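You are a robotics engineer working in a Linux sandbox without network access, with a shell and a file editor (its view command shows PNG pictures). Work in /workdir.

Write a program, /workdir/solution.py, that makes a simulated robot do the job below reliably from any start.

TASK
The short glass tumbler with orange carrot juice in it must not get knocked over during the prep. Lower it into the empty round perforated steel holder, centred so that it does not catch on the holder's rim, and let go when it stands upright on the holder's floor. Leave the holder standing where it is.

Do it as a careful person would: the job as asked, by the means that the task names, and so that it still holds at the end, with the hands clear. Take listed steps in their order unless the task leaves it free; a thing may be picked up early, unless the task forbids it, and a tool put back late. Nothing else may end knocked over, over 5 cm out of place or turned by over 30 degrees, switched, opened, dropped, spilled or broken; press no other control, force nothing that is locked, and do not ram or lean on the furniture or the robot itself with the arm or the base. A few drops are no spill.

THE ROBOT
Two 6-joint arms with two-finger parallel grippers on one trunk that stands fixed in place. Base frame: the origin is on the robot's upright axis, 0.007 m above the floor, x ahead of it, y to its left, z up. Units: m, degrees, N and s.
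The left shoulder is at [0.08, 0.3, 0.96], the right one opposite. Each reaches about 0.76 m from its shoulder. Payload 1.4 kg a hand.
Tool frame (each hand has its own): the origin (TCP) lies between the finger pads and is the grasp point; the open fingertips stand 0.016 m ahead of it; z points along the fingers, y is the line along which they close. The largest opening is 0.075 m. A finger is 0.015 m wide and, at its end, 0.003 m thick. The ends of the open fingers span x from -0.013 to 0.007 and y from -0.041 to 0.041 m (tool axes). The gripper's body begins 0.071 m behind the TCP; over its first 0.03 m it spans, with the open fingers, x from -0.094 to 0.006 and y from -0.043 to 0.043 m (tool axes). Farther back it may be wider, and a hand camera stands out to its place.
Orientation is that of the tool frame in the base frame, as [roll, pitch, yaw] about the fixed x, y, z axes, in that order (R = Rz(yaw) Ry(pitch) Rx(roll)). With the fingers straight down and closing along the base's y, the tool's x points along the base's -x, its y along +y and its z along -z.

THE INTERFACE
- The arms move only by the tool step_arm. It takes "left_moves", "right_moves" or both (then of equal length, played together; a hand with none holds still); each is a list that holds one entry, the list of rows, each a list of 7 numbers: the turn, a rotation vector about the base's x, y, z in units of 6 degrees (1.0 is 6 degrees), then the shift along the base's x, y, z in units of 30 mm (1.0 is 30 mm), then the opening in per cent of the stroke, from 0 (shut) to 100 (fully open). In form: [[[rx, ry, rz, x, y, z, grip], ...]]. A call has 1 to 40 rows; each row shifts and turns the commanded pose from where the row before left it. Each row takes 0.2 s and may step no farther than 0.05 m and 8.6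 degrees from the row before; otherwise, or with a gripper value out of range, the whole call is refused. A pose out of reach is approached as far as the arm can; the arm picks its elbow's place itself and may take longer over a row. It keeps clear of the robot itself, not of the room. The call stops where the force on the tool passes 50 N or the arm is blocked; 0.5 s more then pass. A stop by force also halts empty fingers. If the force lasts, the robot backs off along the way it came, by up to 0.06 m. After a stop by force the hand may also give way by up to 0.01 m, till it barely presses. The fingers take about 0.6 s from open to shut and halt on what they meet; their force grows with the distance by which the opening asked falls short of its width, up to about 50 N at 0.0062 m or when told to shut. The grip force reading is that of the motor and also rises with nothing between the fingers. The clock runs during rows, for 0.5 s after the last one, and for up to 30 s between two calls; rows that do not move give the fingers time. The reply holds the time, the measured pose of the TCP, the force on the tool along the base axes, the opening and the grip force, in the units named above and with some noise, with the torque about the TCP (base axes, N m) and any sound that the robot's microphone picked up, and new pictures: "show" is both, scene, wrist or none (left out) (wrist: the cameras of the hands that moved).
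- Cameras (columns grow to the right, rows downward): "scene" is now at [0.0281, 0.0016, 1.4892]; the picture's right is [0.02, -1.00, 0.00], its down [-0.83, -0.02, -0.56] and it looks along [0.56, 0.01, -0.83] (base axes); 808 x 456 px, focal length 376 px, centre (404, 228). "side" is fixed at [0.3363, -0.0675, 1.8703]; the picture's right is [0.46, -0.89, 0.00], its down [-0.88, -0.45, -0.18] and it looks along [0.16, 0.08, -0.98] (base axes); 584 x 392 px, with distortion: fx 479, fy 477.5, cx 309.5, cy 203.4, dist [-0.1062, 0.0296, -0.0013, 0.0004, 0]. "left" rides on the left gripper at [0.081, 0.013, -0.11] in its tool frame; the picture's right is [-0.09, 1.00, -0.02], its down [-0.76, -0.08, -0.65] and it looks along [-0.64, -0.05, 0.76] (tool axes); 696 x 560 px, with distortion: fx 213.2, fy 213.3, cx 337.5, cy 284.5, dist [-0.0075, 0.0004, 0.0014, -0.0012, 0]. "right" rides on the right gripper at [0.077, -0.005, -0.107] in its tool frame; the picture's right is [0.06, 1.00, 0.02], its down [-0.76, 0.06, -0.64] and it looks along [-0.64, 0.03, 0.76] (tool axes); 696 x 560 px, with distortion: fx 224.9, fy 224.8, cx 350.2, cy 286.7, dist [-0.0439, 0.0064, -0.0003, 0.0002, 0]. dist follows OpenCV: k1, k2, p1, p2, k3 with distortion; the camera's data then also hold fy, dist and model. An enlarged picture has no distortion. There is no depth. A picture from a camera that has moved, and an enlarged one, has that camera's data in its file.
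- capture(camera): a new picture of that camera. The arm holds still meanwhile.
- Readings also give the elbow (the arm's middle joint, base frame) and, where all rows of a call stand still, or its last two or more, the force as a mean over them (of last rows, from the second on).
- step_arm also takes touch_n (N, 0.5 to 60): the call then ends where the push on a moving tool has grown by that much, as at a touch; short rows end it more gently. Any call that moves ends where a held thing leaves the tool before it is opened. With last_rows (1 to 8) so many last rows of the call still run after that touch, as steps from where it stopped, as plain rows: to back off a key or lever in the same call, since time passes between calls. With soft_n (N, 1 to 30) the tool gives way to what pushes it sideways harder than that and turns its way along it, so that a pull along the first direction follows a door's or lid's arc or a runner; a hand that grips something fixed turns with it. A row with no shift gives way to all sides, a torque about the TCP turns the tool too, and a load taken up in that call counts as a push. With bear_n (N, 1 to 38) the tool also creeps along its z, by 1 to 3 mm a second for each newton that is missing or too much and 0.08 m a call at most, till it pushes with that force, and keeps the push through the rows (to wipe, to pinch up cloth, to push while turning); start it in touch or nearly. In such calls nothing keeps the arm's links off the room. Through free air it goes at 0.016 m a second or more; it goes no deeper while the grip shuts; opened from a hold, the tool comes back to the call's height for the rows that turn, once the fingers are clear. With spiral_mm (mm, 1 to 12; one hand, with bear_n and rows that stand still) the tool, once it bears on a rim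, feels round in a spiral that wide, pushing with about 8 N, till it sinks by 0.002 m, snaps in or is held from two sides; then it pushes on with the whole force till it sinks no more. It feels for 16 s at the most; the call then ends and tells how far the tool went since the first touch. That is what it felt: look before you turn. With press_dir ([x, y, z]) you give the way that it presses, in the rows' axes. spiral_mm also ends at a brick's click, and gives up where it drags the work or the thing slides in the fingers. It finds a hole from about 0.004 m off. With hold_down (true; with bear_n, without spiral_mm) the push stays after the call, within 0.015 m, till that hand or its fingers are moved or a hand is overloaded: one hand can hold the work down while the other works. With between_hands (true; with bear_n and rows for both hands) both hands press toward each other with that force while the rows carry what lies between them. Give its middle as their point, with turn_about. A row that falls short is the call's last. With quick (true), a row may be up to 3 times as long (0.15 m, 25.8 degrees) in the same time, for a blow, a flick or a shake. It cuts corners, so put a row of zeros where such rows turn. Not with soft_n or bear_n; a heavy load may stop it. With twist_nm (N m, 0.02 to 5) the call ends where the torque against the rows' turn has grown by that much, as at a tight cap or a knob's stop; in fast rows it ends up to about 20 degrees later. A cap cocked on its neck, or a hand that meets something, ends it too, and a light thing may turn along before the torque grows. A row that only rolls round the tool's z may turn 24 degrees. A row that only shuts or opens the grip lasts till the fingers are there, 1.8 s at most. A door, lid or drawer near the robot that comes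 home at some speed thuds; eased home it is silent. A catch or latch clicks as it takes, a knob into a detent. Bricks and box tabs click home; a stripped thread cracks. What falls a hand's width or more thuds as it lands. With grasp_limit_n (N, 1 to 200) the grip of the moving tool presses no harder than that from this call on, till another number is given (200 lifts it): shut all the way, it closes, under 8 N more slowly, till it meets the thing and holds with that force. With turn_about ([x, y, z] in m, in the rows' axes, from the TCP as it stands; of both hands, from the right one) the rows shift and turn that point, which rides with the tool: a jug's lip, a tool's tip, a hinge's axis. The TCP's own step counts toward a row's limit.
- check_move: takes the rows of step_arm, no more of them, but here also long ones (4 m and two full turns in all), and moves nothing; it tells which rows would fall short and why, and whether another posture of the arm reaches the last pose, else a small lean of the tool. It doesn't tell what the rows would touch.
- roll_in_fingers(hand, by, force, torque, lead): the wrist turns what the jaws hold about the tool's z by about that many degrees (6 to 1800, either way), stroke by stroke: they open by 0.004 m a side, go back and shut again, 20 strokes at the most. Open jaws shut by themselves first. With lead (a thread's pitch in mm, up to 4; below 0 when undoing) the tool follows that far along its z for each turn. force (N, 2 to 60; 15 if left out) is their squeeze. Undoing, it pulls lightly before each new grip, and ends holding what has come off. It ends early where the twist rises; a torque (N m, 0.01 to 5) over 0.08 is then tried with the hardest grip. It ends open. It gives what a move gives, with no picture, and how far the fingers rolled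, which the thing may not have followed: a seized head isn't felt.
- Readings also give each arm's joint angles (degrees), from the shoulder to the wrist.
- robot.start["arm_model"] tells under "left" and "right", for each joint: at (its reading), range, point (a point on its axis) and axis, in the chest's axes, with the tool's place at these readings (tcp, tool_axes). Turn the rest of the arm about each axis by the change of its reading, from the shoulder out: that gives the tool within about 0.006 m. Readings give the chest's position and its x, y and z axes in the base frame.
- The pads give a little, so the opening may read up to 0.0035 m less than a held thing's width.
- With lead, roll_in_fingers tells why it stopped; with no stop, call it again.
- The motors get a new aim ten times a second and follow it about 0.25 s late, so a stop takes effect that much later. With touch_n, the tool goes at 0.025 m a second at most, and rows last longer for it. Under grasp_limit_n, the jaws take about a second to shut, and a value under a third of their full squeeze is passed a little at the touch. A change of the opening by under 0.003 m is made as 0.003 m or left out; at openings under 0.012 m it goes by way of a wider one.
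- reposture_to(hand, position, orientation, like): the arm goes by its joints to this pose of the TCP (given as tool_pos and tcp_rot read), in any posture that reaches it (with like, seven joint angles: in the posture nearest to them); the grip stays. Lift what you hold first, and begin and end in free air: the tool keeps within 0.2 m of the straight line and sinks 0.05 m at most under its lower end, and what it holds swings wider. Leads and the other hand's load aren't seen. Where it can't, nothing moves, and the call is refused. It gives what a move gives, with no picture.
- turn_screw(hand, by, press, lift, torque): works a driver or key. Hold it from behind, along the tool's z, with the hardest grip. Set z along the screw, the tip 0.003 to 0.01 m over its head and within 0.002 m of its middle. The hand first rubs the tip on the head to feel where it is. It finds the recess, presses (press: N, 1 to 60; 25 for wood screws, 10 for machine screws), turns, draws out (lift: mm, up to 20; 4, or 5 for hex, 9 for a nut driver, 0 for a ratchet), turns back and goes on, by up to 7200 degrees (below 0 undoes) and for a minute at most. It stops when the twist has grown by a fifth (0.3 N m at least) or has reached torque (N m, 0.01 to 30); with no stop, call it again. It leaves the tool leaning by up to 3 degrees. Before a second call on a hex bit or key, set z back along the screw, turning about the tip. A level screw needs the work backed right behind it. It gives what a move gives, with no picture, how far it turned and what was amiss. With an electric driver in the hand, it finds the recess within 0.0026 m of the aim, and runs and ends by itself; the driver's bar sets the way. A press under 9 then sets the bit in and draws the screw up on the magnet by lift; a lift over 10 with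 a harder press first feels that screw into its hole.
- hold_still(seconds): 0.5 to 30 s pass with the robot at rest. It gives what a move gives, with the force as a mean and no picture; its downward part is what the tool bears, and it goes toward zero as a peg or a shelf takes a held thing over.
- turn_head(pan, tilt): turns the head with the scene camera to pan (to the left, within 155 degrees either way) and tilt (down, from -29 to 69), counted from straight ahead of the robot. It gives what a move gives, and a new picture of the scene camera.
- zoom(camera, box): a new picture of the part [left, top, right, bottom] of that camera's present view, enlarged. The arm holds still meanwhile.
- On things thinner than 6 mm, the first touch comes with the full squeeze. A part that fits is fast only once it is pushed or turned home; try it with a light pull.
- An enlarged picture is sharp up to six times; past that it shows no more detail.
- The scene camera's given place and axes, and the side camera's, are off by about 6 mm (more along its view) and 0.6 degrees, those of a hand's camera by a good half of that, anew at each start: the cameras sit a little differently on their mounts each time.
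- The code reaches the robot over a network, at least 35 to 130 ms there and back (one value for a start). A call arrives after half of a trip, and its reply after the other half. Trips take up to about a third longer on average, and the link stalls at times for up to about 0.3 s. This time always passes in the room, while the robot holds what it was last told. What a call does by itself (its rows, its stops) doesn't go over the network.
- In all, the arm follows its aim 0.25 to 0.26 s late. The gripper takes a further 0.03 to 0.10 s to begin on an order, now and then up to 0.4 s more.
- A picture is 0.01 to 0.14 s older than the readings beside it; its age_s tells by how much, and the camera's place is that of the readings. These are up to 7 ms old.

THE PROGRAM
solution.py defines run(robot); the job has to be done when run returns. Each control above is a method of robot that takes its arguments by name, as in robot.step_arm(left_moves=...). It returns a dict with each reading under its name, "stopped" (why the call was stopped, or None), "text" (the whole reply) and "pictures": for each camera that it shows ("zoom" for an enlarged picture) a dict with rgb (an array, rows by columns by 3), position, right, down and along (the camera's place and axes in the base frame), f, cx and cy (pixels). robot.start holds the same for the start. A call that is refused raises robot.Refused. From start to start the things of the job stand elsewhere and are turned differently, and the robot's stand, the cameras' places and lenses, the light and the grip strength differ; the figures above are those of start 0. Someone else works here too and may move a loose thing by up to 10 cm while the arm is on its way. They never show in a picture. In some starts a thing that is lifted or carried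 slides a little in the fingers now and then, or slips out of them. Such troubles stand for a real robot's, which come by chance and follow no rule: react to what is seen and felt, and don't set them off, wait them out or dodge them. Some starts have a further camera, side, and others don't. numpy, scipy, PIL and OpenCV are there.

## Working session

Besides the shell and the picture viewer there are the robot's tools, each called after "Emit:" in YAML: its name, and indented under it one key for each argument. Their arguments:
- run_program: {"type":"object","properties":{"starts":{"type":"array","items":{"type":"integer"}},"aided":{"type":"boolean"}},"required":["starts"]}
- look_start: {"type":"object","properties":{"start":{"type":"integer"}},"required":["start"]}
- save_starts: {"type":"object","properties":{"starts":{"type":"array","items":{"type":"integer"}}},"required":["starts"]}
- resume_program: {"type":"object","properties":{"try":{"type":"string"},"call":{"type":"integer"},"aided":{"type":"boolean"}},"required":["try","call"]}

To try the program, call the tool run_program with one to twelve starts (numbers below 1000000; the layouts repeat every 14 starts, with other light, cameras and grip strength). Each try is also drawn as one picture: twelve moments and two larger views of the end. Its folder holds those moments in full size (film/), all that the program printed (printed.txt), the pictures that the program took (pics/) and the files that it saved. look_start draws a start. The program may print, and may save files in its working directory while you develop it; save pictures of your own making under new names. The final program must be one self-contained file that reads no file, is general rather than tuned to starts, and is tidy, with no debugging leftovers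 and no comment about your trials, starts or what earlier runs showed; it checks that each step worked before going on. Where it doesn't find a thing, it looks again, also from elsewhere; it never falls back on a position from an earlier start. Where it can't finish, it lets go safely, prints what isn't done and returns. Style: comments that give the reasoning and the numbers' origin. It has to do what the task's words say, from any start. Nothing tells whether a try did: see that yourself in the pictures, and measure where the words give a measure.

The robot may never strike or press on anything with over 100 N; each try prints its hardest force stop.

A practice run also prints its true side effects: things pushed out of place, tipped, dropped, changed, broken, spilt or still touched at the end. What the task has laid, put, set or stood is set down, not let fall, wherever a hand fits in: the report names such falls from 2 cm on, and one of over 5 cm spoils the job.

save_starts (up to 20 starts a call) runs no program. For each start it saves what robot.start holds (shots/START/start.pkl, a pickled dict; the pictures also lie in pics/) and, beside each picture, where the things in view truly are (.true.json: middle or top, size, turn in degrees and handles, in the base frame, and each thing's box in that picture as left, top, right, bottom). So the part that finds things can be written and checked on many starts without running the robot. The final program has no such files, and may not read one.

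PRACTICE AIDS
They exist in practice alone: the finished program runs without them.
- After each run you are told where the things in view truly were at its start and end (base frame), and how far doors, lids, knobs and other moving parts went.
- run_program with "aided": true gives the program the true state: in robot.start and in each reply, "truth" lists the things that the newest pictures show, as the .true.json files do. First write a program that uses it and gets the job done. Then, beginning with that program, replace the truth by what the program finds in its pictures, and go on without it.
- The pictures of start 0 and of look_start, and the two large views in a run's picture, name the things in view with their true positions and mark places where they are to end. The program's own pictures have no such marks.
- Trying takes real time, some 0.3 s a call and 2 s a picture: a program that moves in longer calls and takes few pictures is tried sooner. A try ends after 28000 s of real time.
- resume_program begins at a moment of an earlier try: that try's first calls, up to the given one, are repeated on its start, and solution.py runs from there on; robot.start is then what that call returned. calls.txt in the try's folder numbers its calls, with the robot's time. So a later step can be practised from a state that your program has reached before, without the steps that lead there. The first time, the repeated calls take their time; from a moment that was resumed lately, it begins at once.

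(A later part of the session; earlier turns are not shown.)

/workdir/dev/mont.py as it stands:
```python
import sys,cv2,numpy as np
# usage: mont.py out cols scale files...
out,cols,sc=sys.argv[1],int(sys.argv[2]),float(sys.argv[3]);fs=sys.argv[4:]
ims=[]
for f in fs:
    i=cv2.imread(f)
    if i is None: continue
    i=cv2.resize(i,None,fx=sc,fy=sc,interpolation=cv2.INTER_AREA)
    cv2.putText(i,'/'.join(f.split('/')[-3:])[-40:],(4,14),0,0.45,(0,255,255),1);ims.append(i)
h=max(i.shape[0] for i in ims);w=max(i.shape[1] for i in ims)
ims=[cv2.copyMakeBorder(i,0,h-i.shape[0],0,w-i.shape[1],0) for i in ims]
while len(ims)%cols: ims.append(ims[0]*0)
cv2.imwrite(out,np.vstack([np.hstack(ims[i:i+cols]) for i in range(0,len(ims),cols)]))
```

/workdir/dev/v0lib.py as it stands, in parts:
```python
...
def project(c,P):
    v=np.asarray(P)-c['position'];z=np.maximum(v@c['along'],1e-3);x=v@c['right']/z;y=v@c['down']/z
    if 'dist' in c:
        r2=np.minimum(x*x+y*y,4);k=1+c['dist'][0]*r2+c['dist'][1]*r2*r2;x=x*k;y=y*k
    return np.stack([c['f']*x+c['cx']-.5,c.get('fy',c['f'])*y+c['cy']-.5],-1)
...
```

Emit:
run_program:
  starts: [1,8,11]
  aided: true

```text
start 1: the program ran to its end; ended at 98 s after 87 calls; force stops 0; side effects: none; picture: runs/006_start1/film.png
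truly, at the start (base frame, m): tumbler middle [0.477, -0.093, 0.948], turned -172.0 degrees; cutlery holder top [0.459, 0.089, 0.904], turned 42.0 degrees; measuring jug middle [0.486, -0.366, 0.974], turned 18.0 degrees; steel cutlery holder middle [0.459, 0.089, 0.955], turned 42.0 degrees; tea towel middle [0.502, 0.544, 0.904], its own corners [[0.383, 0.38, 0.903], [0.388, 0.382, 0.904], [0.387, 0.388, 0.906], [0.387, 0.393, 0.908]], 26% lying open; tongs middle [0.657, 0.186, 0.917], turned -86.0 degrees; spinach leaf middle [0.633, -0.493, 0.984], turned -115.0 degrees; kale sprig middle [0.641, -0.515, 0.968], turned -80.0 degrees; spinach leaf middle [0.649, -0.439, 0.981], turned -132.0 degrees; carrot chunk middle [0.658, -0.443, 0.968], turned -112.0 degrees; kale sprig middle [0.677, -0.51, 0.993], turned 172.0 degrees; kale sprig middle [0.67, -0.482, 0.945], turned 63.0 degrees
truly, at the end (base frame, m): tumbler middle [0.485, -0.124, 0.948], turned -122.0 degrees; cutlery holder top [0.459, 0.089, 0.904], turned 42.0 degrees; measuring jug middle [0.486, -0.366, 0.974], turned 18.0 degrees; apple piece middle [0.688, -0.282, 0.99], turned -101.0 degrees; apple piece middle [0.72, -0.247, 0.99], turned -64.0 degrees; steel cutlery holder middle [0.459, 0.089, 0.955], turned 42.0 degrees; apple piece middle [0.713, -0.306, 0.975], turned -142.0 degrees; kale sprig middle [0.695, -0.36, 0.976], turned -79.0 degrees; apple piece middle [0.759, -0.281, 0.982], turned -97.0 degrees; apple piece middle [0.74, -0.326, 0.974], turned -115.0 degrees; spinach leaf middle [0.649, -0.439, 0.981], turned -132.0 degrees; carrot chunk middle [0.686, -0.422, 0.978], turned -107.0 degrees; tea towel middle [0.502, 0.544, 0.904], its own corners [[0.383, 0.38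, 0.903], [0.388, 0.382, 0.904], [0.387, 0.388, 0.906], [0.387, 0.393, 0.908]], 26% lying open; carrot chunk middle [0.658, -0.443, 0.968], turned -112.0 degrees; kale sprig middle [0.746, -0.371, 0.973], turned -115.0 degrees; apple piece middle [0.8, -0.284, 0.954], turned -51.0 degrees
0
!! stopped in row 4 (right hand): the held thing left the tool; the commanded pose is now the measured one []
w19_up sc 0.30 depth 19.0 lat -21.3 fwd 12.7 pitch 38.0 roll 4.6 w 0.0 39.1 err [0. 0. 0.] z 1.0243 F [0.9, -0.9, -0.1] [0.466, -0.115, 0.948] 0 -118.0
w20_wait sc 0.32 depth 5.1 lat -31.5 fwd 5.3 pitch 35.1 roll 4.4 w 0.0 39.3 err [0.  0.1 0. ] z 1.0243 F [0.3, -0.5, 1.0] [0.466, -0.115, 0.948] 0 -118.0
w21_down sc 0.59 depth 6.0 lat -25.0 fwd 16.0 pitch 31.7 roll -0.4 w 0.0 38.7 err [5.3 1.6 7.2] z 1.0002 F [5.2, 1.6, 4.9] [0.472, -0.114, 0.948] 0 -117.0
w22_open sc 0.60 depth 6.6 lat -9.9 fwd 11.0 pitch 31.3 roll -0.3 w 0.0301 0.0 err [4.3 2.6 7.1] z 1.0001 F [0.7, 0.8, 1.4] [0.481, -0.125, 0.948] 0 -124.0
--- 45 0.012 200
w23_h sc 0.60 depth -35.3 lat -34.3 fwd -0.5 pitch 44.3 roll 0.4 w 0.0301 0.0 err [ 1.4  2.  -6.2] z 1.0395 F [0.7, 0.4, -1.1] [0.481, -0.125, 0.948] 0 -124.0
w24_h sc 0.55 depth -14.6 lat -38.7 fwd -0.8 pitch 45.6 roll 0.1 w 0.0301 0.0 err [0.7 1.2 0.3] z 1.0179 F [2.8, 0.5, 1.8] [0.481, -0.125, 0.948] 0 -124.0
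w25_h sc 0.51 depth 10.6 lat -39.8 fwd -0.2 pitch 45.2 roll -0.0 w 0.0301 0.1 err [0.8 1.  6.1] z 0.9923 F [1.0, 0.7, 3.4] [0.481, -0.125, 0.948] 0 -124.0
w26_h sc 0.50 depth 11.4 lat -39.5 fwd 0.1 pitch 45.2 roll 0.1 w 0.0301 0.1 err [1.  0.1 6.2] z 0.9911 F [0.6, 0.3, 2.1] [0.481, -0.125, 0.948] 0 -124.0
w27_shut sc 0.49 depth 12.5 lat -38.9 fwd 1.4 pitch 45.0 roll 0.3 w 0.0046 50.5 err [ 1.3 -0.2  5.8] z 0.9907 F [-0.2, -0.6, 0.9] [0.481, -0.127, 0.948] 0 -122.0
w28_up sc 0.48 depth 12.1 lat -38.4 fwd 1.4 pitch 44.6 roll 1.2 w 0.0046 50.8 err [-4.  -1.7 -5.7] z 0.9932 F [-5.3, -2.0, -3.9] [0.474, -0.13, 0.949] 2 -122.0
w29_up sc 0.44 depth 11.5 lat -36.5 fwd -1.0 pitch 46.9 roll 0.4 w 0.0046 50.7 err [-10.7  -4.  -17. ] z 0.9959 F [-8.5, -3.3, -7.9] [0.466, -0.133, 0.95] 4 -122.0
w30_up sc 0.46 depth 11.8 lat -37.1 fwd -0.3 pitch 46.3 roll 1.4 w 0.0046 51.2 err [-17.   -7.1 -27.6] z 0.9993 F [-6.0, -2.7, -8.0] [0.458, -0.138, 0.952] 7 -122.0
w31_wait sc 0.46 depth 11.6 lat -37.6 fwd -0.2 pitch 46.2 roll 1.9 w 0.0046 51.0 err [-17.   -7.2 -27.5] z 0.9994 F [-4.8, -1.6, -7.9] [0.458, -0.138, 0.952] 7 -122.0
w32_down sc 0.46 depth 12.2 lat -38.5 fwd 1.3 pitch 44.7 roll 0.7 w 0.0046 51.5 err [5.1 2.5 5.7] z 0.9906 F [4.6, 1.3, 5.8] [0.484, -0.124, 0.948] 0 -122.0
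w33_open sc 0.55 depth 16.4 lat -43.0 fwd -9.9 pitch 51.4 roll 2.6 w 0.0298 0.0 err [2.4 0.5 0.4] z 0.9853 F [3.0, 0.1, 1.4] [0.485, -0.124, 0.948] 0 -122.0

start 8: the program ran to its end; ended at 97 s after 95 calls; force stops 0; side effects: none; picture: runs/006_start8/film.png
truly, at the start (base frame, m): tumbler middle [0.426, -0.08, 0.956], turned 131.0 degrees; cutlery holder top [0.545, 0.22, 0.913], turned 9.0 degrees; salt lid middle [0.465, 0.378, 1.045], turned -88.0 degrees; salt canister middle [0.465, 0.378, 0.977], turned -88.0 degrees; tea towel middle [0.458, 0.649, 0.913], its own corners [[0.354, 0.475, 0.911], [0.359, 0.477, 0.913], [0.357, 0.484, 0.914], [0.357, 0.489, 0.916]], 26% lying open; second prep counter cupboard door middle [0.402, -0.259, 0.515], turned to 0.0 degrees (shut 0.0, open 94.0); steel cutlery holder middle [0.545, 0.22, 0.963], turned 9.0 degrees; spinach leaf middle [0.688, -0.319, 0.988], turned -121.0 degrees; spinach leaf middle [0.676, -0.373, 0.992], turned -110.0 degrees; carrot chunk middle [0.697, -0.321, 0.975], turned -107.0 degrees; kale sprig middle [0.686, -0.395, 0.976], turned -75.0 degrees; kale sprig middle [0.721, -0.237, 0.984], turned -70.0 degrees; apple piece middle [0.713, -0.159, 0.999], turned -96.0 degrees; kale sprig middle [0.712, -0.36, 0.954], turned 67.0 degrees; carrot chunk middle [0.723, -0.299, 0.986], turned -102.0 degrees; kale sprig middle [0.731, -0.264, 0.963], turned -143.0 degrees
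truly, at the end (base frame, m): tumbler middle [0.434, -0.08, 0.956], turned 108.0 degrees; cutlery holder top [0.545, 0.22, 0.913], turned 9.0 degrees; salt lid middle [0.465, 0.378, 1.045], turned -88.0 degrees; salt canister middle [0.465, 0.378, 0.977], turned -88.0 degrees; apple piece middle [0.713, -0.159, 0.999], turned -96.0 degrees; apple piece middle [0.73, -0.131, 0.951], turned 129.0 degrees; apple piece middle [0.742, -0.121, 0.998], turned -60.0 degrees; kale sprig middle [0.721, -0.237, 0.984], turned -70.0 degrees; tea towel middle [0.458, 0.649, 0.913], its own corners [[0.354, 0.475, 0.911], [0.359, 0.477, 0.913], [0.357, 0.484, 0.914], [0.357, 0.489, 0.916]], 26% lying open; apple piece middle [0.74, -0.181, 0.984], turned -137.0 degrees; spinach leaf middle [0.688, -0.319, 0.988], turned -121.0 degrees; apple piece middle [0.744, -0.217, 0.963], turned 3.0 degrees; apple piece middle [0.739, -0.218, 0.932], turned 145.0 degrees; kale sprig middle [0.731, -0.264, 0.963], turned -143.0 degrees; carrot chunk middle [0.697, -0.321, 0.975], turned -107.0 degrees; apple piece middle [0.767, -0.202, 0.985], turned -112.0 degrees
truly, parts that move: second prep counter cupboard door turns from 0 (shut) to 94 (open) degrees: 0 at the start, 0 to 0 on the way, 0 at the end
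2.2 -7.1] z 1.0189 F [-5.0, -2.2, -4.3] [0.428, -0.081, 0.979] 2 114.0
w19_up sc 0.50 depth 17.1 lat -38.7 fwd -6.6 pitch 32.5 roll 0.6 w 0.0044 59.4 err [-4.  -2.7 -6.6] z 1.0334 F [-5.8, -2.7, -6.6] [0.428, -0.082, 0.993] 2 114.0
w20_wait sc 0.50 depth 17.0 lat -38.7 fwd -6.6 pitch 32.6 roll 1.0 w 0.0044 59.1 err [-4.  -2.7 -6.6] z 1.0334 F [-4.9, -2.9, -4.5] [0.428, -0.082, 0.993] 3 114.0
w21_down sc 0.51 depth 17.1 lat -38.2 fwd -6.2 pitch 32.4 roll 0.9 w 0.0044 58.8 err [ 1.   0.5 -0.7] z 0.9973 F [4.9, 1.9, 1.9] [0.434, -0.079, 0.957] 2 114.0
w22_open sc 0.57 depth 15.2 lat -35.8 fwd -4.7 pitch 31.8 roll -0.6 w 0.0304 0.0 err [ 1.5  0.7 -0.7] z 0.9973 F [4.0, 2.1, 3.1] [0.434, -0.079, 0.956] 0 115.0
--- 45 0.012 200
w23_h sc 0.60 depth -41.3 lat -27.6 fwd -7.9 pitch 44.7 roll -0.0 w 0.0304 0.1 err [ 2.4  0.9 -4. ] z 1.0497 F [3.5, 0.2, 0.9] [0.434, -0.079, 0.956] 0 115.0
w24_h sc 0.57 depth -15.5 lat -36.7 fwd -1.9 pitch 45.4 roll -0.5 w 0.0304 0.0 err [-0.9  1.5  3.5] z 1.0222 F [-6.3, -1.4, -3.2] [0.434, -0.079, 0.956] 0 115.0
w25_h sc 0.48 depth 15.6 lat -40.1 fwd 0.9 pitch 44.6 roll 0.1 w 0.0304 0.0 err [1.1 0.  0.1] z 0.9919 F [2.5, 1.6, 1.2] [0.434, -0.079, 0.956] 0 115.0
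w26_h sc 0.49 depth 12.4 lat -39.6 fwd -1.2 pitch 46.0 roll -0.8 w 0.0304 0.1 err [ 3.  -0.3 -5. ] z 0.9942 F [1.7, 0.5, -1.3] [0.434, -0.079, 0.956] 0 115.0
w27_shut sc 0.47 depth 12.2 lat -39.2 fwd -4.5 pitch 45.3 roll -0.6 w 0.0032 59.2 err [ 2.3 -0.4 -3.9] z 0.9953 F [2.6, 0.1, 0.3] [0.437, -0.078, 0.957] 1 108.0
w28_up sc 0.49 depth 12.3 lat -37.2 fwd -3.0 pitch 45.0 roll -2.3 w 0.0032 58.6 err [ -5.2  -3.4 -14.1] z 0.9991 F [-1.9, -1.6, -4.1] [0.428, -0.082, 0.959] 3 108.0
w29_up sc 0.47 depth 11.7 lat -39.4 fwd -5.0 pitch 45.8 roll -1.1 w 0.0032 59.1 err [ -5.4  -4.3 -13.5] z 1.0137 F [-2.5, -1.6, -5.1] [0.427, -0.083, 0.974] 3 108.0
w30_up sc 0.43 depth 11.6 lat -38.9 fwd -4.7 pitch 45.7 roll -1.0 w 0.0032 59.0 err [ -5.6  -3.9 -11. ] z 1.0302 F [-4.8, -2.7, -4.6] [0.428, -0.083, 0.99] 3 108.0
w31_wait sc 0.43 depth 11.8 lat -38.9 fwd -4.6 pitch 45.5 roll -0.3 w 0.0032 58.7 err [ -5.6  -3.9 -11. ] z 1.0302 F [-3.8, -1.9, -5.1] [0.428, -0.083, 0.99] 3 108.0
w32_down sc 0.46 depth 14.3 lat -39.9 fwd -3.7 pitch 45.8 roll 1.8 w 0.0032 58.3 err [-0.4 -1.7 -2.7] z 0.9965 F [3.6, 2.3, 1.1] [0.434, -0.08, 0.957] 1 108.0
w33_open sc 0.50 depth 11.3 lat -38.4 fwd -2.3 pitch 44.5 roll -0.2 w 0.0303 0.1 err [ 0.6 -1.1 -2.8] z 0.9964 F [3.0, 1.1, 1.2] [0.434, -0.08, 0.956] 0 108.0

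start 11: the program ran to its end; ended at 94 s after 86 calls; force stops 0; side effects: none; picture: runs/006_start11/film.png
truly, at the start (base frame, m): tumbler middle [0.468, -0.1, 0.958], turned 36.0 degrees; cutlery holder top [0.452, 0.144, 0.915], turned 143.0 degrees; deli tub lid middle [0.45, 0.341, 1.004], turned 125.0 degrees; small deli tub middle [0.45, 0.341, 0.959], turned 125.0 degrees; tea towel middle [0.461, 0.607, 0.915], its own corners [[0.364, 0.43, 0.913], [0.369, 0.432, 0.915], [0.367, 0.438, 0.916], [0.367, 0.443, 0.919]], 26% lying open; cotton candy middle [0.568, -0.266, 1.004], turned -145.0 degrees; second prep counter cupboard door middle [0.444, -0.302, 0.518], turned to 0.0 degrees (shut 0.0, open 94.0); steel cutlery holder middle [0.452, 0.144, 0.965], turned 143.0 degrees; pulp cup middle [0.66, -0.092, 0.966], turned -113.0 degrees; spinach leaf middle [0.723, -0.404, 0.994], turned -107.0 degrees
truly, at the end (base frame, m): tumbler middle [0.469, -0.134, 0.958], turned 33.0 degrees; cutlery holder top [0.452, 0.144, 0.915], turned 143.0 degrees; cotton candy middle [0.568, -0.266, 1.004], turned -145.0 degrees; pulp cup middle [0.66, -0.092, 0.966], turned -113.0 degrees; deli tub lid middle [0.45, 0.341, 1.004], turned 125.0 degrees; small deli tub middle [0.45, 0.341, 0.959], turned 125.0 degrees; apple piece middle [0.751, -0.189, 1.0], turned -93.0 degrees; tea towel middle [0.461, 0.607, 0.915], its own corners [[0.364, 0.43, 0.913], [0.369, 0.432, 0.915], [0.367, 0.438, 0.916], [0.367, 0.443, 0.919]], 26% lying open; apple piece middle [0.767, -0.159, 0.954], turned 131.0 degrees; apple piece middle [0.779, -0.15, 1.0], turned -56.0 degrees; kale sprig middle [0.767, -0.265, 0.987], turned -72.0 degrees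; apple piece middle [0.78, -0.21, 0.986], turned -137.0 degrees; apple piece middle [0.784, -0.245, 0.965], turned 5.0 degrees; steel cutlery holder middle [0.452, 0.144, 0.965], turned 143.0 degrees; apple piece middle [0.808, -0.227, 0.984], turned -110.0 degrees; spinach leaf middle [0.723, -0.404, 0.994], turned -107.0 degrees
truly, parts that move: second prep counter cupboard door turns from 0 (shut) to 94 (open) degrees: 0 at the start, 0 to 0 on the way, 0 at the end
 err [ -6.3  -1.6 -10. ] z 1.0276 F [-4.9, -2.0, -4.1] [0.467, -0.129, 0.978] 3 30.0
w19_up sc 0.47 depth 16.0 lat -35.6 fwd -0.2 pitch 32.5 roll 2.1 w 0.0046 57.8 err [ -6.6  -1.2 -10.4] z 1.0412 F [-8.8, -2.9, -7.6] [0.467, -0.129, 0.991] 3 30.0
w20_wait sc 0.47 depth 16.2 lat -35.4 fwd -0.1 pitch 32.6 roll 2.4 w 0.0046 57.5 err [ -6.3  -1.6 -10.2] z 1.0414 F [-5.2, -0.7, -5.7] [0.467, -0.129, 0.991] 3 30.0
w21_down sc 0.50 depth 16.6 lat -34.8 fwd 0.2 pitch 32.2 roll 1.7 w 0.0046 57.8 err [-3.  -0.2 -0.3] z 1.0093 F [4.4, 1.1, 4.6] [0.471, -0.128, 0.96] 2 30.0
w22_open sc 0.59 depth 14.1 lat -32.0 fwd 1.0 pitch 31.6 roll -0.4 w 0.0296 0.1 err [-3.3  0.  -0.3] z 1.0093 F [0.0, -0.1, 0.2] [0.471, -0.129, 0.958] 0 30.0
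--- 45 0.012 200
w23_h sc 0.61 depth -27.8 lat -36.0 fwd -1.4 pitch 44.3 roll -0.0 w 0.0296 0.1 err [ 0.   2.1 -4.5] z 1.0517 F [2.7, -0.1, 0.5] [0.471, -0.129, 0.958] 0 30.0
w24_h sc 0.58 depth -12.0 lat -38.8 fwd -0.9 pitch 44.9 roll -0.2 w 0.0296 0.1 err [-0.5  1.4 -4.6] z 1.0357 F [1.1, 0.5, 1.0] [0.471, -0.129, 0.958] 0 30.0
w25_h sc 0.53 depth 10.1 lat -38.7 fwd 0.7 pitch 45.5 roll 0.1 w 0.0296 0.1 err [ 0.   0.4 -0.5] z 1.0131 F [-1.0, 0.3, 0.4] [0.471, -0.129, 0.958] 0 30.0
w26_h sc 0.52 depth 11.0 lat -38.2 fwd -0.4 pitch 45.3 roll -0.1 w 0.0296 0.1 err [-0.5  0.5  0.1] z 1.0119 F [-2.8, -0.5, -2.3] [0.471, -0.129, 0.958] 0 30.0
w27_shut sc 0.49 depth 11.1 lat -35.8 fwd 1.2 pitch 45.0 roll -0.3 w 0.0046 57.7 err [-0.4  0.8  0.4] z 1.0122 F [0.2, 0.0, 1.0] [0.47, -0.131, 0.959] 1 33.0
w28_up sc 0.48 depth 10.8 lat -35.4 fwd 1.8 pitch 44.8 roll 0.3 w 0.0046 58.1 err [ -7.5  -1.9 -11.7] z 1.0141 F [-4.3, -1.0, -3.4] [0.461, -0.135, 0.96] 2 33.0
w29_up sc 0.48 depth 11.0 lat -35.9 fwd 1.5 pitch 44.8 roll 0.5 w 0.0046 58.4 err [ -8.9  -3.  -14.2] z 1.0256 F [-4.3, 0.1, -4.5] [0.458, -0.137, 0.971] 3 33.0
w30_up sc 0.44 depth 11.5 lat -33.5 fwd 2.7 pitch 44.9 roll -1.0 w 0.0046 58.2 err [ -8.3  -3.  -15.1] z 1.0387 F [-7.2, -2.1, -6.5] [0.459, -0.137, 0.984] 3 33.0
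w31_wait sc 0.45 depth 10.4 lat -32.4 fwd 1.7 pitch 46.1 roll -1.5 w 0.0046 58.2 err [ -8.4  -2.7 -15. ] z 1.0388 F [-4.4, -0.3, -4.9] [0.459, -0.137, 0.984] 3 33.0
w32_down sc 0.49 depth 11.3 lat -35.0 fwd 2.6 pitch 44.2 roll 0.1 w 0.0046 58.3 err [-0.2 -0.3  1. ] z 1.0128 F [1.4, 0.6, 4.9] [0.469, -0.134, 0.959] 0 33.0
w33_open sc 0.54 depth 10.6 lat -34.9 fwd 2.8 pitch 44.2 roll -0.3 w 0.0304 0.0 err [-0.4  0.1  0.9] z 1.0127 F [-0.5, 1.0, 0.0] [0.469, -0.134, 0.958] 0 33.0
```

```bash
cd /workdir && for s in 1 8 11; do cat runs/006_start$s/printed.txt | sed 's/  */ /g' | cut -c1-230; done
```

```text
--- 32 0.011 200
w01_h sc 0.63 depth -38.2 lat -32.9 fwd 2.1 pitch 34.0 roll 0.9 w 0.0298 0.0 err [-0.8 1.2 3.9] z 1.045 F [0.8, 0.4, 1.1] [0.477, -0.093, 0.948] 0 -172.0
w02_h sc 0.61 depth -11.6 lat -37.7 fwd -0.9 pitch 32.1 roll 0.0 w 0.0298 0.0 err [-2.6 2.1 4.3] z 1.0184 F [5.4, 2.4, 2.7] [0.477, -0.093, 0.948] 0 -172.0
w03_h sc 0.58 depth 14.3 lat -39.1 fwd 0.3 pitch 31.7 roll -0.0 w 0.0298 0.0 err [-0.6 1.4 -4. ] z 0.9924 F [0.3, 0.5, -1.2] [0.477, -0.093, 0.948] 0 -172.0
w04_h sc 0.59 depth 12.6 lat -38.7 fwd -0.0 pitch 31.8 roll -0.1 w 0.0298 0.0 err [-0.2 0.8 -9.2] z 0.9939 F [-0.1, 0.6, -1.0] [0.477, -0.093, 0.948] 0 -172.0
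w05_shut sc 0.55 depth 11.8 lat -38.1 fwd -1.2 pitch 31.7 roll -0.2 w 0.0046 50.8 err [-0.5 1. -8.2] z 0.9949 F [-0.7, 0.9, -0.6] [0.478, -0.093, 0.948] 0 -174.0
w06_up sc 0.51 depth 11.7 lat -38.2 fwd -1.0 pitch 31.1 roll 1.8 w 0.0046 50.6 err [-10.7 -3.5 -17.9] z 0.9992 F [-5.4, -2.7, -6.6] [0.467, -0.1, 0.95] 3 -174.0
w07_up sc 0.51 depth 12.0 lat -38.4 fwd -0.8 pitch 30.9 roll 2.3 w 0.0046 51.2 err [-12.4 -5.8 -20.8] z 1.0103 F [-7.2, -2.7, -10.0] [0.464, -0.103, 0.96] 5 -174.0
w08_up sc 0.52 depth 11.4 lat -38.4 fwd -1.6 pitch 31.1 roll 2.3 w 0.0046 50.9 err [-11.6 -5.8 -21.3] z 1.0238 F [-7.4, -2.8, -10.7] [0.465, -0.104, 0.973] 5 -174.0
w09_wait sc 0.52 depth 11.5 lat -38.6 fwd -1.7 pitch 31.2 roll 2.7 w 0.0046 50.9 err [-11.5 -5.9 -21.3] z 1.0238 F [-5.2, -2.3, -8.4] [0.466, -0.104, 0.973] 5 -174.0
w10_down sc 0.54 depth 11.6 lat -38.4 fwd -1.8 pitch 31.2 roll 1.6 w 0.0045 51.4 err [-3. -0.5 -5.6] z 0.9975 F [5.5, 2.1, 1.4] [0.476, -0.096, 0.949] 2 -174.0
w11_open sc 0.60 depth 9.6 lat -35.9 fwd -1.3 pitch 31.4 roll -0.3 w 0.0294 0.1 err [-3.5 0.5 -5.9] z 0.9972 F [0.6, -0.9, 0.9] [0.476, -0.096, 0.948] 0 -174.0
--- 32 0.018 200
w12_h sc 0.63 depth -37.7 lat -36.3 fwd 0.8 pitch 31.4 roll 0.5 w 0.0294 0.2 err [-1.6 -1.7 3. ] z 1.0447 F [-5.3, -3.3, -3.1] [0.476, -0.096, 0.948] 0 -174.0
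w13_h sc 0.60 depth -10.9 lat -37.0 fwd -0.3 pitch 32.4 roll -0.3 w 0.0294 0.0 err [-0.3 -0.1 -3.9] z 1.0176 F [5.9, 1.8, 2.3] [0.476, -0.096, 0.948] 0 -174.0
w14_h sc 0.57 depth 17.9 lat -36.1 fwd -0.1 pitch 32.2 roll -0.1 w 0.0294 0.0 err [-0.2 0.8 -3.9] z 0.9887 F [7.3, 2.6, 3.6] [0.476, -0.096, 0.948] 0 -174.0
w15_h sc 0.57 depth 17.0 lat -37.9 fwd -0.5 pitch 32.1 roll -0.1 w 0.0294 0.1 err [-1.7 0.6 -3.8] z 0.9892 F [-1.2, 0.5, -1.7] [0.476, -0.096, 0.948] 0 -174.0
w16_shut sc 0.53 depth 17.0 lat -38.1 fwd -0.6 pitch 32.2 roll 0.0 w 0.005 50.8 err [-1.8 0.8 -3.7] z 0.9893 F [-2.0, -1.2, 0.7] [0.476, -0.096, 0.948] 0 -174.0
w17_up sc 0.51 depth 17.5 lat -38.5 fwd -0.3 pitch 31.7 roll 1.9 w 0.005 51.0 err [-10.1 -2.4 -13.9] z 0.9931 F [-9.7, -4.6, -8.3] [0.466, -0.101, 0.95] 4 -173.0
w18_up sc 0.50 depth 17.3 lat -38.2 fwd -0.7 pitch 32.0 roll 2.4 w 0.005 50.5 err [-12.4 -4.7 -20.6] z 1.0004 F [-6.2, -2.0, -9.9] [0.463, -0.105, 0.956] 5 -173.0
!! stopped in row 4 (right hand): the held thing left the tool; the commanded pose is now the measured one []
w19_up sc 0.30 depth 19.0 lat -21.3 fwd 12.7 pitch 38.0 roll 4.6 w 0.0 39.1 err [0. 0. 0.] z 1.0243 F [0.9, -0.9, -0.1] [0.466, -0.115, 0.948] 0 -118.0
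w20_wait sc 0.32 depth 5.1 lat -31.5 fwd 5.3 pitch 35.1 roll 4.4 w 0.0 39.3 err [0. 0.1 0. ] z 1.0243 F [0.3, -0.5, 1.0] [0.466, -0.115, 0.948] 0 -118.0
w21_down sc 0.59 depth 6.0 lat -25.0 fwd 16.0 pitch 31.7 roll -0.4 w 0.0 38.7 err [5.3 1.6 7.2] z 1.0002 F [5.2, 1.6, 4.9] [0.472, -0.114, 0.948] 0 -117.0
w22_open sc 0.60 depth 6.6 lat -9.9 fwd 11.0 pitch 31.3 roll -0.3 w 0.0301 0.0 err [4.3 2.6 7.1] z 1.0001 F [0.7, 0.8, 1.4] [0.481, -0.125, 0.948] 0 -124.0
--- 45 0.012 200
w23_h sc 0.60 depth -35.3 lat -34.3 fwd -0.5 pitch 44.3 roll 0.4 w 0.0301 0.0 err [ 1.4 2. -6.2] z 1.0395 F [0.7, 0.4, -1.1] [0.481, -0.125, 0.948] 0 -124.0
w24_h sc 0.55 depth -14.6 lat -38.7 fwd -0.8 pitch 45.6 roll 0.1 w 0.0301 0.0 err [0.7 1.2 0.3] z 1.0179 F [2.8, 0.5, 1.8] [0.481, -0.125, 0.948] 0 -124.0
w25_h sc 0.51 depth 10.6 lat -39.8 fwd -0.2 pitch 45.2 roll -0.0 w 0.0301 0.1 err [0.8 1. 6.1] z 0.9923 F [1.0, 0.7, 3.4] [0.481, -0.125, 0.948] 0 -124.0
w26_h sc 0.50 depth 11.4 lat -39.5 fwd 0.1 pitch 45.2 roll 0.1 w 0.0301 0.1 err [1. 0.1 6.2] z 0.9911 F [0.6, 0.3, 2.1] [0.481, -0.125, 0.948] 0 -124.0
w27_shut sc 0.49 depth 12.5 lat -38.9 fwd 1.4 pitch 45.0 roll 0.3 w 0.0046 50.5 err [ 1.3 -0.2 5.8] z 0.9907 F [-0.2, -0.6, 0.9] [0.481, -0.127, 0.948] 0 -122.0
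w28_up sc 0.48 depth 12.1 lat -38.4 fwd 1.4 pitch 44.6 roll 1.2 w 0.0046 50.8 err [-4. -1.7 -5.7] z 0.9932 F [-5.3, -2.0, -3.9] [0.474, -0.13, 0.949] 2 -122.0
w29_up sc 0.44 depth 11.5 lat -36.5 fwd -1.0 pitch 46.9 roll 0.4 w 0.0046 50.7 err [-10.7 -4. -17. ] z 0.9959 F [-8.5, -3.3, -7.9] [0.466, -0.133, 0.95] 4 -122.0
w30_up sc 0.46 depth 11.8 lat -37.1 fwd -0.3 pitch 46.3 roll 1.4 w 0.0046 51.2 err [-17. -7.1 -27.6] z 0.9993 F [-6.0, -2.7, -8.0] [0.458, -0.138, 0.952] 7 -122.0
w31_wait sc 0.46 depth 11.6 lat -37.6 fwd -0.2 pitch 46.2 roll 1.9 w 0.0046 51.0 err [-17. -7.2 -27.5] z 0.9994 F [-4.8, -1.6, -7.9] [0.458, -0.138, 0.952] 7 -122.0
w32_down sc 0.46 depth 12.2 lat -38.5 fwd 1.3 pitch 44.7 roll 0.7 w 0.0046 51.5 err [5.1 2.5 5.7] z 0.9906 F [4.6, 1.3, 5.8] [0.484, -0.124, 0.948] 0 -122.0
w33_open sc 0.55 depth 16.4 lat -43.0 fwd -9.9 pitch 51.4 roll 2.6 w 0.0298 0.0 err [2.4 0.5 0.4] z 0.9853 F [3.0, 0.1, 1.4] [0.485, -0.124, 0.948] 0 -122.0
--- 32 0.011 200
w01_h sc 0.57 depth -44.0 lat -25.8 fwd -4.3 pitch 37.4 roll -0.4 w 0.0301 0.0 err [-1.5 1. 3.5] z 1.0555 F [-1.1, -0.1, 0.4] [0.426, -0.08, 0.956] 0 131.0
w02_h sc 0.58 depth -9.9 lat -39.8 fwd -0.9 pitch 32.4 roll 0.3 w 0.0301 0.0 err [-1.6 0.4 1.2] z 1.0229 F [-4.1, -1.8, -1.7] [0.426, -0.08, 0.956] 0 131.0
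w03_h sc 0.57 depth 13.4 lat -39.8 fwd 0.0 pitch 31.3 roll 0.2 w 0.0301 0.0 err [1.4 0.4 2.5] z 0.9996 F [1.5, 0.3, 2.3] [0.426, -0.08, 0.956] 0 131.0
w04_h sc 0.57 depth 12.3 lat -37.1 fwd 0.0 pitch 31.7 roll -0.2 w 0.0301 0.2 err [ 2.3 -0.5 -4.1] z 1.0002 F [0.8, -0.2, -1.1] [0.426, -0.08, 0.956] 0 131.0
w05_shut sc 0.52 depth 12.7 lat -37.7 fwd -6.9 pitch 32.1 roll -0.6 w 0.0041 59.0 err [ 1.2 -0.8 -3.9] z 1.0004 F [3.8, 1.7, -0.4] [0.431, -0.076, 0.957] 1 120.0
w06_up sc 0.51 depth 12.7 lat -37.7 fwd -6.7 pitch 32.3 roll -0.7 w 0.0041 59.2 err [ -4.1 -3.3 -10.8] z 1.0075 F [-2.0, -1.1, -3.5] [0.424, -0.08, 0.963] 2 120.0
w07_up sc 0.52 depth 12.7 lat -37.8 fwd -7.3 pitch 32.3 roll -0.7 w 0.0041 59.4 err [-3.5 -3.7 -7.8] z 1.0245 F [-6.6, -3.6, -6.9] [0.425, -0.079, 0.98] 2 120.0
w08_up sc 0.50 depth 11.3 lat -38.6 fwd -8.3 pitch 32.8 roll -1.0 w 0.0041 59.3 err [-3.5 -3.5 -6.4] z 1.0399 F [-4.6, -3.2, -5.8] [0.425, -0.08, 0.996] 1 120.0
w09_wait sc 0.50 depth 10.8 lat -39.1 fwd -8.9 pitch 33.0 roll -0.5 w 0.0041 59.5 err [-3.5 -3.5 -6.3] z 1.04 F [-4.0, -1.7, -4.8] [0.425, -0.08, 0.995] 2 120.0
w10_down sc 0.52 depth 13.1 lat -37.8 fwd -6.5 pitch 32.1 roll 0.1 w 0.0041 58.9 err [ 0.8 -0.7 -3.4] z 1.0009 F [4.3, 0.5, 2.2] [0.431, -0.077, 0.957] 1 120.0
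w11_open sc 0.58 depth 11.9 lat -36.8 fwd -6.2 pitch 31.6 roll -0.4 w 0.0299 0.0 err [ 0.7 -1. -3.5] z 1.0008 F [4.2, 1.6, 0.9] [0.431, -0.077, 0.956] 0 120.0
--- 32 0.018 200
w12_h sc 0.61 depth -40.6 lat -27.0 fwd -6.4 pitch 32.1 roll -0.7 w 0.0299 0.0 err [ 0.7 -1.5 1.1] z 1.053 F [-4.1, -2.6, -3.3] [0.431, -0.077, 0.956] 0 120.0
w13_h sc 0.59 depth -9.0 lat -37.5 fwd -0.2 pitch 31.6 roll 0.8 w 0.0299 0.1 err [-1.5 1.6 0.3] z 1.0223 F [-2.1, 0.4, 0.0] [0.431, -0.077, 0.956] 0 120.0
w14_h sc 0.57 depth 17.8 lat -39.8 fwd 1.2 pitch 32.1 roll 0.4 w 0.0299 0.1 err [ 2. 2.3 -3. ] z 0.9951 F [6.8, 3.1, 3.1] [0.431, -0.077, 0.956] 0 120.0
w15_h sc 0.56 depth 17.6 lat -39.0 fwd -0.1 pitch 32.1 roll -0.2 w 0.0299 0.1 err [ 3.7 1.6 -3.1] z 0.9949 F [4.6, 1.0, 2.0] [0.431, -0.077, 0.956] 0 120.0
w16_shut sc 0.50 depth 17.6 lat -38.2 fwd -5.8 pitch 32.4 roll 0.6 w 0.0044 58.9 err [ 2.5 1.5 -2.4] z 0.9956 F [4.1, 2.1, 1.3] [0.435, -0.076, 0.957] 1 114.0
w17_up sc 0.49 depth 17.3 lat -38.3 fwd -6.0 pitch 32.4 roll 0.6 w 0.0044 59.1 err [-4.5 -2.2 -7. ] z 1.005 F [-4.1, -2.1, -5.8] [0.427, -0.081, 0.965] 2 114.0
w18_up sc 0.51 depth 17.3 lat -38.5 fwd -6.8 pitch 32.9 roll 0.6 w 0.0044 59.4 err [-4.1 -2.2 -7.1] z 1.0189 F [-5.0, -2.2, -4.3] [0.428, -0.081, 0.979] 2 114.0
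w19_up sc 0.50 depth 17.1 lat -38.7 fwd -6.6 pitch 32.5 roll 0.6 w 0.0044 59.4 err [-4. -2.7 -6.6] z 1.0334 F [-5.8, -2.7, -6.6] [0.428, -0.082, 0.993] 2 114.0
w20_wait sc 0.50 depth 17.0 lat -38.7 fwd -6.6 pitch 32.6 roll 1.0 w 0.0044 59.1 err [-4. -2.7 -6.6] z 1.0334 F [-4.9, -2.9, -4.5] [0.428, -0.082, 0.993] 3 114.0
w21_down sc 0.51 depth 17.1 lat -38.2 fwd -6.2 pitch 32.4 roll 0.9 w 0.0044 58.8 err [ 1. 0.5 -0.7] z 0.9973 F [4.9, 1.9, 1.9] [0.434, -0.079, 0.957] 2 114.0
w22_open sc 0.57 depth 15.2 lat -35.8 fwd -4.7 pitch 31.8 roll -0.6 w 0.0304 0.0 err [ 1.5 0.7 -0.7] z 0.9973 F [4.0, 2.1, 3.1] [0.434, -0.079, 0.956] 0 115.0
--- 45 0.012 200
w23_h sc 0.60 depth -41.3 lat -27.6 fwd -7.9 pitch 44.7 roll -0.0 w 0.0304 0.1 err [ 2.4 0.9 -4. ] z 1.0497 F [3.5, 0.2, 0.9] [0.434, -0.079, 0.956] 0 115.0
w24_h sc 0.57 depth -15.5 lat -36.7 fwd -1.9 pitch 45.4 roll -0.5 w 0.0304 0.0 err [-0.9 1.5 3.5] z 1.0222 F [-6.3, -1.4, -3.2] [0.434, -0.079, 0.956] 0 115.0
w25_h sc 0.48 depth 15.6 lat -40.1 fwd 0.9 pitch 44.6 roll 0.1 w 0.0304 0.0 err [1.1 0. 0.1] z 0.9919 F [2.5, 1.6, 1.2] [0.434, -0.079, 0.956] 0 115.0
w26_h sc 0.49 depth 12.4 lat -39.6 fwd -1.2 pitch 46.0 roll -0.8 w 0.0304 0.1 err [ 3. -0.3 -5. ] z 0.9942 F [1.7, 0.5, -1.3] [0.434, -0.079, 0.956] 0 115.0
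w27_shut sc 0.47 depth 12.2 lat -39.2 fwd -4.5 pitch 45.3 roll -0.6 w 0.0032 59.2 err [ 2.3 -0.4 -3.9] z 0.9953 F [2.6, 0.1, 0.3] [0.437, -0.078, 0.957] 1 108.0
w28_up sc 0.49 depth 12.3 lat -37.2 fwd -3.0 pitch 45.0 roll -2.3 w 0.0032 58.6 err [ -5.2 -3.4 -14.1] z 0.9991 F [-1.9, -1.6, -4.1] [0.428, -0.082, 0.959] 3 108.0
w29_up sc 0.47 depth 11.7 lat -39.4 fwd -5.0 pitch 45.8 roll -1.1 w 0.0032 59.1 err [ -5.4 -4.3 -13.5] z 1.0137 F [-2.5, -1.6, -5.1] [0.427, -0.083, 0.974] 3 108.0
w30_up sc 0.43 depth 11.6 lat -38.9 fwd -4.7 pitch 45.7 roll -1.0 w 0.0032 59.0 err [ -5.6 -3.9 -11. ] z 1.0302 F [-4.8, -2.7, -4.6] [0.428, -0.083, 0.99] 3 108.0
w31_wait sc 0.43 depth 11.8 lat -38.9 fwd -4.6 pitch 45.5 roll -0.3 w 0.0032 58.7 err [ -5.6 -3.9 -11. ] z 1.0302 F [-3.8, -1.9, -5.1] [0.428, -0.083, 0.99] 3 108.0
w32_down sc 0.46 depth 14.3 lat -39.9 fwd -3.7 pitch 45.8 roll 1.8 w 0.0032 58.3 err [-0.4 -1.7 -2.7] z 0.9965 F [3.6, 2.3, 1.1] [0.434, -0.08, 0.957] 1 108.0
w33_open sc 0.50 depth 11.3 lat -38.4 fwd -2.3 pitch 44.5 roll -0.2 w 0.0303 0.1 err [ 0.6 -1.1 -2.8] z 0.9964 F [3.0, 1.1, 1.2] [0.434, -0.08, 0.956] 0 108.0
--- 32 0.011 200
w01_h sc 0.62 depth -32.2 lat -35.9 fwd -0.7 pitch 31.1 roll -1.3 w 0.0304 0.0 err [1.4 1.7 3.3] z 1.0561 F [-7.8, -2.6, -4.4] [0.468, -0.1, 0.958] 0 36.0
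w02_h sc 0.60 depth -10.6 lat -39.0 fwd -0.3 pitch 31.9 roll 0.1 w 0.0304 0.1 err [ 1.4 -0.5 -5.3] z 1.0367 F [7.9, 3.2, 3.5] [0.468, -0.1, 0.958] 0 36.0
w03_h sc 0.59 depth 8.4 lat -39.1 fwd 0.0 pitch 32.4 roll 0.2 w 0.0304 0.1 err [ 1.2 -1.2 -4.7] z 1.0157 F [2.5, 0.7, 1.1] [0.468, -0.1, 0.958] 0 36.0
w04_h sc 0.58 depth 9.9 lat -38.6 fwd 0.7 pitch 32.2 roll 0.2 w 0.0304 0.0 err [ 1.1 -0.6 -3.9] z 1.0139 F [-3.9, -2.1, -1.3] [0.468, -0.1, 0.958] 0 36.0
w05_shut sc 0.53 depth 10.3 lat -35.4 fwd -1.4 pitch 32.2 roll 0.6 w 0.0041 57.7 err [ 1.3 -0.5 -3.5] z 1.0143 F [1.3, 1.0, 0.1] [0.471, -0.101, 0.959] 0 32.0
w06_up sc 0.51 depth 9.6 lat -35.7 fwd -1.3 pitch 32.0 roll 0.8 w 0.0041 58.0 err [ -5.4 -3.1 -10.4] z 1.0214 F [-5.3, -2.0, -5.7] [0.463, -0.105, 0.965] 2 33.0
!! stopped in row 4 (right hand): the held thing left the tool; the commanded pose is now the measured one []
w07_up sc 0.34 depth -10.0 lat -32.7 fwd -2.1 pitch 34.5 roll 5.3 w 0.0 40.5 err [0. 0. 0.] z 1.0476 F [0.2, 0.4, -1.1] [0.469, -0.117, 0.958] 0 33.0
w08_up sc 0.34 depth -29.6 lat -35.4 fwd -4.2 pitch 35.0 roll 5.6 w 0.0 40.6 err [-0.7 0.4 2.4] z 1.064 F [-4.6, -1.5, -2.8] [0.469, -0.117, 0.958] 0 33.0
w09_wait sc 0.64 depth -40.1 lat -21.9 fwd 5.5 pitch 33.9 roll 0.1 w 0.0 40.5 err [-0.7 0.4 2.5] z 1.0641 F [-3.2, -1.9, -3.4] [0.469, -0.117, 0.958] 0 33.0
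w10_down sc 0.25 depth -53.5 lat -13.9 fwd 0.2 pitch 32.2 roll -4.1 w 0.0 40.9 err [-0. -0.1 -4.3] z 1.0135 F [5.5, 1.4, 2.6] [0.469, -0.117, 0.958] 0 33.0
w11_open sc 0.26 depth -56.3 lat -21.2 fwd -10.2 pitch 31.5 roll 2.2 w 0.0299 0.0 err [-0.1 0.1 -4.7] z 1.0131 F [-0.9, -0.8, 1.5] [0.473, -0.12, 0.96] 2 29.0
--- 32 0.018 200
w12_h sc 0.63 depth -26.1 lat -36.1 fwd -0.8 pitch 31.3 roll -0.2 w 0.0299 0.2 err [-0.2 1.4 -2.5] z 1.0502 F [4.3, 2.5, 3.4] [0.473, -0.12, 0.958] 0 28.0
w13_h sc 0.60 depth -10.2 lat -38.0 fwd -0.3 pitch 31.7 roll 0.4 w 0.0299 0.1 err [-2.2 1.9 -7.9] z 1.0346 F [0.8, 2.0, -0.2] [0.473, -0.12, 0.958] 0 28.0
w14_h sc 0.57 depth 16.6 lat -38.6 fwd 0.8 pitch 32.4 roll 0.0 w 0.0299 0.1 err [-0.6 2.1 -4.5] z 1.0073 F [3.3, 1.8, 1.8] [0.473, -0.12, 0.958] 0 28.0
w15_h sc 0.57 depth 17.0 lat -38.5 fwd -0.5 pitch 32.4 roll 0.1 w 0.0299 0.0 err [-0.5 1.4 -3.1] z 1.0065 F [-1.2, -0.3, -0.9] [0.473, -0.12, 0.958] 0 28.0
w16_shut sc 0.51 depth 16.4 lat -35.1 fwd -0.0 pitch 32.3 roll 0.6 w 0.0046 57.9 err [-0.2 2.2 -2.2] z 1.0074 F [1.8, 0.7, 1.0] [0.474, -0.123, 0.959] 0 29.0
w17_up sc 0.50 depth 16.5 lat -35.4 fwd 0.5 pitch 32.0 roll 2.1 w 0.0046 57.8 err [-6.9 -0.8 -9.2] z 1.0144 F [-3.9, -1.6, -3.7] [0.466, -0.129, 0.964] 3 29.0
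w18_up sc 0.50 depth 16.9 lat -35.8 fwd 0.3 pitch 32.0 roll 2.2 w 0.0046 57.8 err [ -6.3 -1.6 -10. ] z 1.0276 F [-4.9, -2.0, -4.1] [0.467, -0.129, 0.978] 3 30.0
w19_up sc 0.47 depth 16.0 lat -35.6 fwd -0.2 pitch 32.5 roll 2.1 w 0.0046 57.8 err [ -6.6 -1.2 -10.4] z 1.0412 F [-8.8, -2.9, -7.6] [0.467, -0.129, 0.991] 3 30.0
w20_wait sc 0.47 depth 16.2 lat -35.4 fwd -0.1 pitch 32.6 roll 2.4 w 0.0046 57.5 err [ -6.3 -1.6 -10.2] z 1.0414 F [-5.2, -0.7, -5.7] [0.467, -0.129, 0.991] 3 30.0
w21_down sc 0.50 depth 16.6 lat -34.8 fwd 0.2 pitch 32.2 roll 1.7 w 0.0046 57.8 err [-3. -0.2 -0.3] z 1.0093 F [4.4, 1.1, 4.6] [0.471, -0.128, 0.96] 2 30.0
w22_open sc 0.59 depth 14.1 lat -32.0 fwd 1.0 pitch 31.6 roll -0.4 w 0.0296 0.1 err [-3.3 0. -0.3] z 1.0093 F [0.0, -0.1, 0.2] [0.471, -0.129, 0.958] 0 30.0
--- 45 0.012 200
w23_h sc 0.61 depth -27.8 lat -36.0 fwd -1.4 pitch 44.3 roll -0.0 w 0.0296 0.1 err [ 0. 2.1 -4.5] z 1.0517 F [2.7, -0.1, 0.5] [0.471, -0.129, 0.958] 0 30.0
w24_h sc 0.58 depth -12.0 lat -38.8 fwd -0.9 pitch 44.9 roll -0.2 w 0.0296 0.1 err [-0.5 1.4 -4.6] z 1.0357 F [1.1, 0.5, 1.0] [0.471, -0.129, 0.958] 0 30.0
w25_h sc 0.53 depth 10.1 lat -38.7 fwd 0.7 pitch 45.5 roll 0.1 w 0.0296 0.1 err [ 0. 0.4 -0.5] z 1.0131 F [-1.0, 0.3, 0.4] [0.471, -0.129, 0.958] 0 30.0
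w26_h sc 0.52 depth 11.0 lat -38.2 fwd -0.4 pitch 45.3 roll -0.1 w 0.0296 0.1 err [-0.5 0.5 0.1] z 1.0119 F [-2.8, -0.5, -2.3] [0.471, -0.129, 0.958] 0 30.0
w27_shut sc 0.49 depth 11.1 lat -35.8 fwd 1.2 pitch 45.0 roll -0.3 w 0.0046 57.7 err [-0.4 0.8 0.4] z 1.0122 F [0.2, 0.0, 1.0] [0.47, -0.131, 0.959] 1 33.0
w28_up sc 0.48 depth 10.8 lat -35.4 fwd 1.8 pitch 44.8 roll 0.3 w 0.0046 58.1 err [ -7.5 -1.9 -11.7] z 1.0141 F [-4.3, -1.0, -3.4] [0.461, -0.135, 0.96] 2 33.0
w29_up sc 0.48 depth 11.0 lat -35.9 fwd 1.5 pitch 44.8 roll 0.5 w 0.0046 58.4 err [ -8.9 -3. -14.2] z 1.0256 F [-4.3, 0.1, -4.5] [0.458, -0.137, 0.971] 3 33.0
w30_up sc 0.44 depth 11.5 lat -33.5 fwd 2.7 pitch 44.9 roll -1.0 w 0.0046 58.2 err [ -8.3 -3. -15.1] z 1.0387 F [-7.2, -2.1, -6.5] [0.459, -0.137, 0.984] 3 33.0
w31_wait sc 0.45 depth 10.4 lat -32.4 fwd 1.7 pitch 46.1 roll -1.5 w 0.0046 58.2 err [ -8.4 -2.7 -15. ] z 1.0388 F [-4.4, -0.3, -4.9] [0.459, -0.137, 0.984] 3 33.0
w32_down sc 0.49 depth 11.3 lat -35.0 fwd 2.6 pitch 44.2 roll 0.1 w 0.0046 58.3 err [-0.2 -0.3 1. ] z 1.0128 F [1.4, 0.6, 4.9] [0.469, -0.134, 0.959] 0 33.0
w33_open sc 0.54 depth 10.6 lat -34.9 fwd 2.8 pitch 44.2 roll -0.3 w 0.0304 0.0 err [-0.4 0.1 0.9] z 1.0127 F [-0.5, 1.0, 0.0] [0.469, -0.134, 0.958] 0 33.0
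```

```bash
cd /workdir && python3 dev/mont.py my/p.png 4 0.7 runs/006_start1/{w02_h,w08_up,w30_up,w33_open}.png runs/006_start11/{w02_h,w06_up,w07_up,w31_wait}.png; cat > dev/fing.py <<'E'
import sys;sys.path.insert(0,'dev')
from v0lib import *
out=[]
fs=[(f,'right') for f in sorted(glob.glob('runs/006*/w0[12]_h.pkl'))]
for f,h in fs:
    c=pickle.load(open(f,'rb'));r=c['r'];p=np.array(r[h+'_tool_pos']);R=Rot.from_euler('xyz',r[h+'_tcp_rot'],degrees=True).as_matrix()
    y,z=np.meshgrid(np.arange(-0.05,0.05,0.0002),np.arange(0.03,-0.04,-0.0002))
    P=p+np.stack([0*y+0.006,y,z],-1)@R.T;uv=project(c,P).astype(np.float32)
    im=cv2.remap(c['rgb'][:,:,::-1],uv[...,0],uv[...,1],cv2.INTER_LINEAR)
    im=(255*(im/255)**.6).astype(np.uint8)
    w=r[h+'_grip_width']/2
    for sg in(1,-1):
        pts=np.array([[sg*w,-0.03],[sg*w,0.016],[sg*(w+.002),0.016],[sg*(w+.002+.36*.046),-0.03]])
        for a in pts: cv2.circle(im,(int((a[0]+.05)/.0002),int((0.03-a[1])/.0002)),2,(0,255,255),-1)
    out.append(im);print(f,R.T@(c['position']-p))
cv2.imwrite('my/q.png',np.vstack([np.hstack(out[0::2]),np.hstack(out[1::2])]))
E
python3 dev/fing.py
```

```text
runs/006_start1/w01_h.pkl [ 0.08503412 -0.00562843 -0.10573556]
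runs/006_start1/w02_h.pkl [ 0.08507206 -0.00530106 -0.10479496]
runs/006_start11/w01_h.pkl [ 0.08558317 -0.01450986 -0.10937808]
runs/006_start11/w02_h.pkl [ 0.08545939 -0.01443409 -0.1093305 ]
runs/006_start8/w01_h.pkl [ 0.08391369 -0.00336488 -0.10955683]
runs/006_start8/w02_h.pkl [ 0.08386189 -0.00347481 -0.10948588]
```

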